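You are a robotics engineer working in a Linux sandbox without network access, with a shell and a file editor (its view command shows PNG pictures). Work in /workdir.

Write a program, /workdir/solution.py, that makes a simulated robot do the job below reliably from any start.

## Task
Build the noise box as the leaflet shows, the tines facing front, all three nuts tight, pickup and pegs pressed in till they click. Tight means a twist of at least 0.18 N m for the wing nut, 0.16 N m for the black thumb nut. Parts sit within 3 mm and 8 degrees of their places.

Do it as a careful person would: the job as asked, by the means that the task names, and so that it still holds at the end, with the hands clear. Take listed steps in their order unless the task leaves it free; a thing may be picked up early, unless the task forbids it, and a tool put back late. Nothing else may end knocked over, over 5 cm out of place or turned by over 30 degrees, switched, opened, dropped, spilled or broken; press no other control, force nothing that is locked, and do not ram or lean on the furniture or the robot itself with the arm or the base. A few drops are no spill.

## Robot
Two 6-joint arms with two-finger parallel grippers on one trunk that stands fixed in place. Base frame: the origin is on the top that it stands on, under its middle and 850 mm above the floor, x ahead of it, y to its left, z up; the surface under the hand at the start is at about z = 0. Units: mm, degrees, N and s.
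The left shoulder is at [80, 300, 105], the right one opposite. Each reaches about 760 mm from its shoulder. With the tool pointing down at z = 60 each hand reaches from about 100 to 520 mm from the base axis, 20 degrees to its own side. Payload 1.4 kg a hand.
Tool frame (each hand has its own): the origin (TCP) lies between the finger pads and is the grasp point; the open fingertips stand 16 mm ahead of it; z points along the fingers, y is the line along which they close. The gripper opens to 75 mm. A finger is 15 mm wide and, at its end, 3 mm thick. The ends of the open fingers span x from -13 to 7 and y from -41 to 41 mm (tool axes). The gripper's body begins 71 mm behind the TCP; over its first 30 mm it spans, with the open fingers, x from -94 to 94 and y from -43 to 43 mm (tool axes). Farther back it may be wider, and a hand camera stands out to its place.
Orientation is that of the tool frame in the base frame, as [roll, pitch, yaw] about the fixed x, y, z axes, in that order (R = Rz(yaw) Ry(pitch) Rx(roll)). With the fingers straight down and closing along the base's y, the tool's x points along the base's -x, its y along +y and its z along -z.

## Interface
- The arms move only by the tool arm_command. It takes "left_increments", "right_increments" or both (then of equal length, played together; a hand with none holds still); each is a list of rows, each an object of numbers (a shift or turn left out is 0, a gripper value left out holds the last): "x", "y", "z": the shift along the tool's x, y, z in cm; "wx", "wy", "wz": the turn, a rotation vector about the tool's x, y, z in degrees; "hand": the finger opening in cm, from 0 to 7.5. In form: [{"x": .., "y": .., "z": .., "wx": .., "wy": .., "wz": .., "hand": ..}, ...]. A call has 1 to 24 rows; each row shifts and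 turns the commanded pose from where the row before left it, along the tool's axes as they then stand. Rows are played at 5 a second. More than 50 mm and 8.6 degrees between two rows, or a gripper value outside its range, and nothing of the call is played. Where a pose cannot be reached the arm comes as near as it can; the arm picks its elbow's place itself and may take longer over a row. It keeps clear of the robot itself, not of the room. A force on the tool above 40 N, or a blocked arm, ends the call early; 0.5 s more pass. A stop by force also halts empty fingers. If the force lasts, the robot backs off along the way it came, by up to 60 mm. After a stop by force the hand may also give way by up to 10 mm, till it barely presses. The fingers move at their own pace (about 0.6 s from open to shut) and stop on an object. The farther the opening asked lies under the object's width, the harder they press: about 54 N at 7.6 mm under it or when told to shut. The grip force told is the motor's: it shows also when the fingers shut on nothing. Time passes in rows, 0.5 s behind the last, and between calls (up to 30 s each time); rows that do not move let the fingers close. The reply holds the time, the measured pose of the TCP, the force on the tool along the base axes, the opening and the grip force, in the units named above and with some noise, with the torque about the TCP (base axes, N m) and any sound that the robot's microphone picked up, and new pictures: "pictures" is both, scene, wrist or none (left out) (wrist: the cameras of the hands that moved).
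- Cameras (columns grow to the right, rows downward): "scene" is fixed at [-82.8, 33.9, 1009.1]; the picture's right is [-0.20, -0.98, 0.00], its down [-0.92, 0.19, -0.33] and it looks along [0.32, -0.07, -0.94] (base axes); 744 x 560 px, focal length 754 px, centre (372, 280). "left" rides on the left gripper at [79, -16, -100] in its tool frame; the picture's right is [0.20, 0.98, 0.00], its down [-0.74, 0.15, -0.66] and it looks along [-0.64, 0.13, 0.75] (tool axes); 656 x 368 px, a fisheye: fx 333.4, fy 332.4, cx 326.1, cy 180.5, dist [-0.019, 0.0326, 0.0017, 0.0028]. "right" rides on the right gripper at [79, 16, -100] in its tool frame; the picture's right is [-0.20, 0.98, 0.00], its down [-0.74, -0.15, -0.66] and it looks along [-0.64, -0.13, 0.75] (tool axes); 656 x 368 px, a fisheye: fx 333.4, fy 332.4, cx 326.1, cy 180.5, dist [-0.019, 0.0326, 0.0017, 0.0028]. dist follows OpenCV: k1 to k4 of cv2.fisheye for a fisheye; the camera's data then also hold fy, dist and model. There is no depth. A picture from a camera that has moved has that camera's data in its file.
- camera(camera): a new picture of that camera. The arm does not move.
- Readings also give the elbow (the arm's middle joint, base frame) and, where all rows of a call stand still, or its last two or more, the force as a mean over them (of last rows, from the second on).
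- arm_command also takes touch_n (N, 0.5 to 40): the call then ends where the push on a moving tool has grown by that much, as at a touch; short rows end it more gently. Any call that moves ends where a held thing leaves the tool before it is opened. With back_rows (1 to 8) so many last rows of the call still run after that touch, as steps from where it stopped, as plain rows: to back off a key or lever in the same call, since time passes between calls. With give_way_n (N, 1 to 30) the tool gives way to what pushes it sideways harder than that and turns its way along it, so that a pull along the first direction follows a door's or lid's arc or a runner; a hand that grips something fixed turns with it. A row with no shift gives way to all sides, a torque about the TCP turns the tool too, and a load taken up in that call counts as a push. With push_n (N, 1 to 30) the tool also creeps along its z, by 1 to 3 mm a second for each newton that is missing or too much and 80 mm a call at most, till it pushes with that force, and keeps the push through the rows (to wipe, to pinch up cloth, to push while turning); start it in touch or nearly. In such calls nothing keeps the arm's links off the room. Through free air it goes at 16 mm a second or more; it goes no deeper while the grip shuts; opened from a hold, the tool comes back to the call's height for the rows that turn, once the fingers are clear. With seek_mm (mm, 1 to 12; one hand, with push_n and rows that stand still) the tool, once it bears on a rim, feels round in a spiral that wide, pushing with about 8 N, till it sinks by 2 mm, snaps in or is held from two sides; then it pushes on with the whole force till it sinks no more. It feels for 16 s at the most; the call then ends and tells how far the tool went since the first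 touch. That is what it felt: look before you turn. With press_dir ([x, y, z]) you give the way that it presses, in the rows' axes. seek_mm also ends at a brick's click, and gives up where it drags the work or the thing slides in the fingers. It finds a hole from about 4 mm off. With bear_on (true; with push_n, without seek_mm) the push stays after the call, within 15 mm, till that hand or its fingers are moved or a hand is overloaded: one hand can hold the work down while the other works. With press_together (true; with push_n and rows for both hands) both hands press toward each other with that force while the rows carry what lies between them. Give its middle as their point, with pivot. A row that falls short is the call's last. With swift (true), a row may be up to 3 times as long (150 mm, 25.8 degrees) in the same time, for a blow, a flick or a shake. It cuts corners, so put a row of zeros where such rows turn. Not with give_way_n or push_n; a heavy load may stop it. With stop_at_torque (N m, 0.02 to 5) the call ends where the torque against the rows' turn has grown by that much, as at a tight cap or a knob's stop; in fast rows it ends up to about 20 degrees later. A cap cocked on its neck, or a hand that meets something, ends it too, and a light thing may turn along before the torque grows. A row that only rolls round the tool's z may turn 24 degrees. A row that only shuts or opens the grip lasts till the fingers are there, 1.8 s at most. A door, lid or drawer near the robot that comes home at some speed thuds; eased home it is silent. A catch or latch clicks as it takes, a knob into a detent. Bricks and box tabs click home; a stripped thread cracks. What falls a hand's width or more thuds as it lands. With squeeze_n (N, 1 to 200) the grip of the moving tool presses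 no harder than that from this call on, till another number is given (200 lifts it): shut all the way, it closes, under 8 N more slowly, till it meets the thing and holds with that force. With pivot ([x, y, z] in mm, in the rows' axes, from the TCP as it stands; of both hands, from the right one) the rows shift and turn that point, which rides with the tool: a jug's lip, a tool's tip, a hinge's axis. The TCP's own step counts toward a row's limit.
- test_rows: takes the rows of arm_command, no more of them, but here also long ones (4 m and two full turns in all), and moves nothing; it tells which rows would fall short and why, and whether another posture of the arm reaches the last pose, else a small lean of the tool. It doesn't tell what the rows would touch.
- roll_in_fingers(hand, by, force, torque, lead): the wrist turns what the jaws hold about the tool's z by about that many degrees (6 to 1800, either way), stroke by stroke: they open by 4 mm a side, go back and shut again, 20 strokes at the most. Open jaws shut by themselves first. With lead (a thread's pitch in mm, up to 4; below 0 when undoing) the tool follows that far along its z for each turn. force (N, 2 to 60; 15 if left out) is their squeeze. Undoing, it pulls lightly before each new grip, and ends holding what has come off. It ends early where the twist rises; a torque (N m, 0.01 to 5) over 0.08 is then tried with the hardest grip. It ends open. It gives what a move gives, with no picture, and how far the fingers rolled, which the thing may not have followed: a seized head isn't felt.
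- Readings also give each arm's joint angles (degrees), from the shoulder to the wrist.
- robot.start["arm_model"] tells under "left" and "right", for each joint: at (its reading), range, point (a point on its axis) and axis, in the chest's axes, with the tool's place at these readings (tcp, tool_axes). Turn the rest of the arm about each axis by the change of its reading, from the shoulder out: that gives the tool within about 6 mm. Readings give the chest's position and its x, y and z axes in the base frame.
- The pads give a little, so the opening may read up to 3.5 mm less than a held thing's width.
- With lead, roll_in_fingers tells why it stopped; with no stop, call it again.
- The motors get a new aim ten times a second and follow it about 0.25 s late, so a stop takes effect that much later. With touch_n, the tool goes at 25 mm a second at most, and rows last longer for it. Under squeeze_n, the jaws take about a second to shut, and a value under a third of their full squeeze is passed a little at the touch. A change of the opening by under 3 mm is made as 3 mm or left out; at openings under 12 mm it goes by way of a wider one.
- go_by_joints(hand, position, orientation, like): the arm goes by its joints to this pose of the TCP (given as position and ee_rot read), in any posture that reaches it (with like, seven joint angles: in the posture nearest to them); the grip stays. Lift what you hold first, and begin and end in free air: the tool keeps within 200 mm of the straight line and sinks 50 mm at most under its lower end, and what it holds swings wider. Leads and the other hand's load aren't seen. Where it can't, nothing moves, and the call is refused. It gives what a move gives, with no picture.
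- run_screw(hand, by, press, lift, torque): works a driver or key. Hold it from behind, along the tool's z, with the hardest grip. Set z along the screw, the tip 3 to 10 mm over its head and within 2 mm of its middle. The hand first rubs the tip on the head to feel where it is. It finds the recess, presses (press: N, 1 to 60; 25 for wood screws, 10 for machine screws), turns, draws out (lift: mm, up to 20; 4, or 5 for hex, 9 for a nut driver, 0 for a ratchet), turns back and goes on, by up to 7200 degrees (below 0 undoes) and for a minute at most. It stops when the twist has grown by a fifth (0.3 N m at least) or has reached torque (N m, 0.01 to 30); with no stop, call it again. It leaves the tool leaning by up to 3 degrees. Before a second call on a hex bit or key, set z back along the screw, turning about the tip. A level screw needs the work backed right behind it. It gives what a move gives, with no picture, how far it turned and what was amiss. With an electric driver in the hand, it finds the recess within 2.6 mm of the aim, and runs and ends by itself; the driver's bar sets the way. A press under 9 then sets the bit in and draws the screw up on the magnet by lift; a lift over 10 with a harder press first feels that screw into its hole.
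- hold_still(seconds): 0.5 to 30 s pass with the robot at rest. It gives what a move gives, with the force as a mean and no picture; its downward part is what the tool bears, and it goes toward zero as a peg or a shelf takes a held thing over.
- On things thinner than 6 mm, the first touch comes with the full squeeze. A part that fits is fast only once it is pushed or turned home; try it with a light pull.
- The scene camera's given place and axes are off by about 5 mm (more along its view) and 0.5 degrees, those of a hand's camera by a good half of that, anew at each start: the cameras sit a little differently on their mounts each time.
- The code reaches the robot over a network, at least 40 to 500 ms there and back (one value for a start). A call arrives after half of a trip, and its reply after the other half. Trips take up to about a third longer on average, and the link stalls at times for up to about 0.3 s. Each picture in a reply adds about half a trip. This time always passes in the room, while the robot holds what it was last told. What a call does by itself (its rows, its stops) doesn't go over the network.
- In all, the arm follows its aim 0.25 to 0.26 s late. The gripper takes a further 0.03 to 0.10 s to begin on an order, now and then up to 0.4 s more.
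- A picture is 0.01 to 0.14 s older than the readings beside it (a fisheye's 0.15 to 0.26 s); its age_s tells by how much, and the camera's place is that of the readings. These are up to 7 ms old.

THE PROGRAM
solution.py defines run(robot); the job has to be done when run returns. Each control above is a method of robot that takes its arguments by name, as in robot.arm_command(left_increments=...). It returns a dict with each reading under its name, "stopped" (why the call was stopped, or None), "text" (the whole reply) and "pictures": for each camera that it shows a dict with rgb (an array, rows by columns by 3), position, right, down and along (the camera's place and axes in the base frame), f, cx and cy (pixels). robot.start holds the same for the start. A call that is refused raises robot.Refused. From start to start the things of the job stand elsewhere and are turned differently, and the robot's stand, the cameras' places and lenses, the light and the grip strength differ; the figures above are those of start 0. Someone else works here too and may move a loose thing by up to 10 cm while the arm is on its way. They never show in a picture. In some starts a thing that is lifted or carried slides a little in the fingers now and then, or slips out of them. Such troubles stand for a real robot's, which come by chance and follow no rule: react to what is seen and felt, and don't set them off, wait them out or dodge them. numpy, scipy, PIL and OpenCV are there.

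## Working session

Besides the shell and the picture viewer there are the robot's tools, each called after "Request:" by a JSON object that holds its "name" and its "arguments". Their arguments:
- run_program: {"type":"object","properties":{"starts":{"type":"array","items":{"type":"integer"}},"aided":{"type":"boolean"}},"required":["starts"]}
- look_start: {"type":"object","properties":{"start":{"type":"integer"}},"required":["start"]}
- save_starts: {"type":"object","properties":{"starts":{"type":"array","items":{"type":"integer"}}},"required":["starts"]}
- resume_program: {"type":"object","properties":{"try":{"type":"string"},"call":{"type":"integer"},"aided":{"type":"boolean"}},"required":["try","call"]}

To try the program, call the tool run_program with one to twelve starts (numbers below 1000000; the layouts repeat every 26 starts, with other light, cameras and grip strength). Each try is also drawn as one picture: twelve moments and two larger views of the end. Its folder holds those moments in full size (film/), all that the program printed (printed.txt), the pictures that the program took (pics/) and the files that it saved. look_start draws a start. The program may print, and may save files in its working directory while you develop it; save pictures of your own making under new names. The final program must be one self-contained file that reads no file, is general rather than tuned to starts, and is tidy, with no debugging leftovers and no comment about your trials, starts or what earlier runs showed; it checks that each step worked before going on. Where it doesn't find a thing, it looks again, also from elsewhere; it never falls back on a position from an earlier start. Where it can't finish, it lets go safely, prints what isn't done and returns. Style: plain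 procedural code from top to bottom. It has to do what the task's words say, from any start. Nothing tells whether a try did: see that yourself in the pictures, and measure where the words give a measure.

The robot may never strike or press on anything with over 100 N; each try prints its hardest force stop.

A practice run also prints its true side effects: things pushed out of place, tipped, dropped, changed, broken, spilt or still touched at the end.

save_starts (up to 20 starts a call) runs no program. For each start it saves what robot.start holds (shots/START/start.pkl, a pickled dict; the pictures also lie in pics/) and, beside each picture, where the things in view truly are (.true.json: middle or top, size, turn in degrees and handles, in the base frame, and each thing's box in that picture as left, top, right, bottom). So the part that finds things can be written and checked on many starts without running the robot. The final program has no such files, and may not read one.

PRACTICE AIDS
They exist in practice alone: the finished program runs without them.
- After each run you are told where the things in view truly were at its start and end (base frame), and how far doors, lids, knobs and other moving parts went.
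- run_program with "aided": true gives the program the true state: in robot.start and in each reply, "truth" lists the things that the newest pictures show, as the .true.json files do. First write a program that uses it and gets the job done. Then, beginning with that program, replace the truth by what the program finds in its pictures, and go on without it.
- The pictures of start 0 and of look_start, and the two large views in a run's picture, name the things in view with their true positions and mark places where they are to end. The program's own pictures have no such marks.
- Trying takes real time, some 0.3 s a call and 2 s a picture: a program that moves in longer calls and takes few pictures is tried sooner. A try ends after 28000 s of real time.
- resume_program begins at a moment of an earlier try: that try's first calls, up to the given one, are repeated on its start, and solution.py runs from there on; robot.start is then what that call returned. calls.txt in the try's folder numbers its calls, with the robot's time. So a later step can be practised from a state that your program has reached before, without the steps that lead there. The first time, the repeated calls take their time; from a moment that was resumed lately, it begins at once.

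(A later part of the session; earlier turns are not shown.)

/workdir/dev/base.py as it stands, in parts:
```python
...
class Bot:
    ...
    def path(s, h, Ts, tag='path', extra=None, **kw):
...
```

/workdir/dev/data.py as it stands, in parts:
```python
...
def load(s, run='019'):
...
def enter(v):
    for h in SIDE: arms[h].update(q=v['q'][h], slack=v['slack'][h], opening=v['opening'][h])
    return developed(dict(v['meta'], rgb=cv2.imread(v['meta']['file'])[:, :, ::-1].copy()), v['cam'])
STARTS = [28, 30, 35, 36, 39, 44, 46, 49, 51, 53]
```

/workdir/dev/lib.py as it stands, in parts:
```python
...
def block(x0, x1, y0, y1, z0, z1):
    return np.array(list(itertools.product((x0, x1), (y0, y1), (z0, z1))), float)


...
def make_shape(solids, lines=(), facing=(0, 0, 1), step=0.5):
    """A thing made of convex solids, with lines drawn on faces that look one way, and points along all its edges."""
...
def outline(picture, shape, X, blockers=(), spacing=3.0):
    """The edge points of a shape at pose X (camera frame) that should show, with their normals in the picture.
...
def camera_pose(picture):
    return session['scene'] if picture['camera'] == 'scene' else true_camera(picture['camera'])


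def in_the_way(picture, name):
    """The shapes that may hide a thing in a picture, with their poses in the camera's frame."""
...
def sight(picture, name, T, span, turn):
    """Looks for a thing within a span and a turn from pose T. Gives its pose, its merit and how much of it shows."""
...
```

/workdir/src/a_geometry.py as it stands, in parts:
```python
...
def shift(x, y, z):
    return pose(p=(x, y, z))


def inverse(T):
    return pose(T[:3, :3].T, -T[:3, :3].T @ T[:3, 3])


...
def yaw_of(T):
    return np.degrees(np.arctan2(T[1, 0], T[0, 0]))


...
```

```bash
cd /workdir; cat > dev/q8.py <<'E'
import sys; sys.path.insert(0,'/workdir/dev')
from data import *
SHAPES['wall']=make_shape([block(-330,330,-100,0,0,900)],step=3.0); PAINTS['wall']=('olive',); COLOURS['olive']=((-0.06,-0.4,-2),(0.14,-0.07,2))
for s in STARTS[int(sys.argv[1])::2]:
    views,A,R=load(s); L=things['leaflet']; a=[]; b=[]
    for v in views:
        p=enter(v); I=inverse(A)
        T,w,sh=sight(p,'leaflet',L,20,3)
        if sh>0.1: a.append(f"{v['cam'][0]}{w:.1f}/{sh:.1f}:{gap(L,T)[0]:.0f},{gap(L,T)[5]:.0f}")
        if v['cam']!='left':
            T,w,sh=sight(p,'wall',shift(300,-440,0),40,5); 
            e=outline(p,SHAPES['wall'],inverse(camera_pose(p))@T,in_the_way(p,'wall'))
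            T=I@T; y=T[1,3]+(300-T[0,3])*np.tan(np.radians(yaw_of(T)))
            if len(e['points'])>20: b.append(f"{v['cam'][0]}{w:.1f}/{len(e['points'])}:{y:.0f},{yaw_of(T):.1f}")
    print(s,'leaf',round(yaw_of(inverse(A)@L),1),' '.join(a)); print(s,'  wall',' '.join(b),flush=True)
E
export OMP_NUM_THREADS=1 OPENBLAS_NUM_THREADS=1; (python3 dev/q8.py 0 > /tmp/a.txt & python3 dev/q8.py 1 > /tmp/b.txt; wait); cat /tmp/a.txt /tmp/b.txt
```

```text
28 leaf -90.0 l0.4/0.8:-15,2 l0.4/0.8:-11,2 l0.4/0.5:-15,1 l0.7/0.4:-18,1 l0.4/0.6:-17,1 l0.3/0.2:-16,1 l0.8/0.2:-23,-1 r0.5/0.8:13,1 r0.6/0.8:13,3 r0.6/0.3:-25,-3 r0.5/0.3:-17,1 r0.6/0.5:16,-0 r0.8/0.4:-24,0 r0.6/0.4:-18,0 r1.2/0.1:-22,-5 r0.9/0.2:-16,-1 s0.3/1.0:20,-1
28   wall r1.7/67:-444,-0.8 r1.3/23:-432,-1.6 r1.6/70:-443,-0.9 r1.2/120:-444,0.0 s0.6/257:-475,-0.3
35 leaf -90.0 l1.5/0.5:9,1 l1.4/0.5:10,1 l1.8/0.3:6,1 l1.8/0.3:7,1 l1.6/0.6:6,1 l1.7/0.4:3,1 l1.5/0.3:6,1 r1.6/0.8:10,1 r1.5/0.8:10,1 r1.6/0.6:11,1 r1.2/0.3:8,1 r1.9/0.5:11,1 r1.8/0.4:4,1 r1.5/0.3:6,1 r1.9/0.2:1,2 s1.6/0.7:1,0
35   wall r1.4/72:-442,-0.6 r1.8/68:-443,0.2 r1.2/121:-446,0.7 r1.3/59:-445,0.4 s1.3/126:-451,-0.2
39 leaf -90.0 l1.4/0.7:-2,1 l1.3/0.6:-3,0 l2.0/0.2:-3,-0 l1.8/0.3:-2,-0 l1.6/0.5:-1,-0 l1.4/0.5:-14,-1 l1.8/0.3:-8,-0 r1.5/0.8:-1,-0 r1.4/0.8:-0,-0 r1.8/0.3:-6,-0 r1.4/0.4:-2,-0 r1.9/0.6:2,-0 r1.8/0.4:-8,-0 r1.2/0.3:-7,-0 r2.0/0.3:-9,2 r1.8/0.3:-2,-0 s1.5/0.7:2,-1
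39   wall r1.7/66:-443,0.4 r1.8/67:-441,0.4 r1.4/138:-441,0.8 s1.1/132:-461,0.4
46 leaf -90.0 l1.3/0.8:-2,-0 l1.2/0.8:-2,-0 l2.0/0.3:-1,-1 l1.6/0.4:-2,-1 l1.3/0.6:1,-1 l1.9/0.2:-5,-1 l1.7/0.3:-3,-1 r1.2/0.8:-5,-1 r1.2/0.8:-5,-1 r1.3/0.7:-4,-1 r1.1/0.3:-2,-1 r1.6/0.6:-5,-1 r1.7/0.4:-4,-1 r1.2/0.4:3,-1 r1.6/0.1:8,-1 r1.8/0.2:9,0 s0.9/0.8:-1,-1
46   wall r1.5/73:-446,-0.3 r0.8/50:-422,-5.5 r1.8/82:-447,-0.3 r1.3/135:-445,-0.4 s1.1/229:-444,1.1
51 leaf -93.0 l1.1/0.5:-3,1 l1.1/0.4:-4,1 l1.1/0.3:-5,1 l1.2/0.2:-3,1 l1.2/0.4:-1,1 l1.1/0.4:-14,0 l1.7/0.2:-8,1 r0.8/0.7:-7,1 r0.9/0.7:-5,1 r0.9/0.8:-7,2 r1.2/0.3:-3,1 r1.9/0.2:-5,1 r1.1/0.3:-8,1 r1.5/0.3:-7,1 r0.6/0.3:13,2 r0.4/0.1:6,0 s0.9/0.5:-1,0
51   wall r1.6/74:-444,-0.5 r1.9/65:-443,0.3 r1.3/135:-444,0.4 s1.0/238:-432,0.5
30 leaf -90.0 l1.1/0.9:4,2 l1.1/0.9:8,2 l1.4/0.4:-0,1 l1.5/0.3:5,2 l1.3/0.6:0,1 l1.9/0.4:7,2 l1.6/0.2:5,2 r1.4/0.5:4,2 r1.4/0.4:6,2 r2.0/0.2:4,2 r1.3/0.3:4,2 r1.6/0.4:3,2 r2.0/0.3:5,2 r2.0/0.4:7,2 r2.0/0.1:4,3 r1.7/0.2:3,2 s1.7/0.6:-2,1
30   wall r1.6/65:-446,0.6 r1.9/67:-445,-0.1 r1.4/135:-447,0.6 s0.9/159:-437,0.7
36 leaf -90.0 l1.3/0.7:-10,1 l1.3/0.7:-9,1 l2.0/0.2:-8,0 l1.7/0.4:-9,1 l1.5/0.5:-12,-0 l1.8/0.3:-8,0 l1.5/0.2:-9,1 r1.3/0.6:-9,0 r1.5/0.6:-3,0 r1.8/0.3:-9,1 r1.4/0.3:-8,0 r1.7/0.6:-12,0 r2.0/0.4:-9,1 r1.5/0.4:-7,1 r2.0/0.1:-8,1 r1.9/0.2:-9,1 s1.2/1.0:0,-1
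36   wall r1.7/64:-446,0.6 r1.2/21:-448,1.0 r1.9/64:-445,0.3 r1.4/140:-448,0.6 s1.0/247:-448,-1.0
44 leaf -90.0 l1.3/0.7:12,-0 l1.2/0.7:11,-0 l1.7/0.3:9,-0 l1.6/0.4:9,-0 l1.2/0.6:11,-1 l1.6/0.3:3,-0 l0.8/0.7:17,-1 r0.9/0.8:7,-0 r0.9/0.7:8,-1 r1.6/0.4:8,-0 r1.3/0.4:9,-1 r1.3/0.6:5,-0 r1.2/0.4:6,-0 r1.4/0.3:5,-1 r2.0/0.1:11,0 r1.9/0.2:17,-1 s1.5/0.8:-6,-1
44   wall r1.4/62:-445,-1.0 r1.5/68:-446,-0.1 r1.1/134:-448,0.4 s1.2/133:-446,-0.5
49 leaf -93.0 l1.5/0.7:7,2 l1.4/0.6:8,2 l2.0/0.2:7,1 l1.9/0.3:6,1 l1.6/0.5:4,1 l1.9/0.4:0,1 l1.5/0.3:4,1 r1.3/0.7:9,1 r1.3/0.6:8,1 r1.7/0.3:5,1 r1.3/0.3:4,1 r1.5/0.5:5,1 r1.8/0.4:6,1 r1.4/0.5:3,1 r1.5/0.1:7,3 r1.8/0.2:14,1 s1.9/0.5:5,1
49   wall r1.7/71:-444,-0.7 r1.9/67:-444,0.0 r1.2/134:-444,0.1 s1.3/137:-440,0.3
53 leaf -90.0 l1.4/0.8:6,0 l1.3/0.8:5,0 l1.4/0.7:6,-0 l1.2/0.3:8,-0 l1.5/0.5:4,-1 l1.9/0.3:9,-1 l1.5/0.3:9,-1 r1.0/0.6:7,-0 r1.2/0.5:7,-0 r1.6/0.4:2,0 r1.0/0.3:9,-0 r1.3/0.6:1,-0 r1.5/0.4:2,-0 r1.9/0.3:1,0 r1.9/0.2:14,-1 s1.8/0.7:-2,-1
53   wall r1.6/57:-442,-0.7 r1.0/27:-449,1.8 r1.9/63:-443,0.7 r1.2/136:-444,0.6 s0.3/188:-437,-0.7
```

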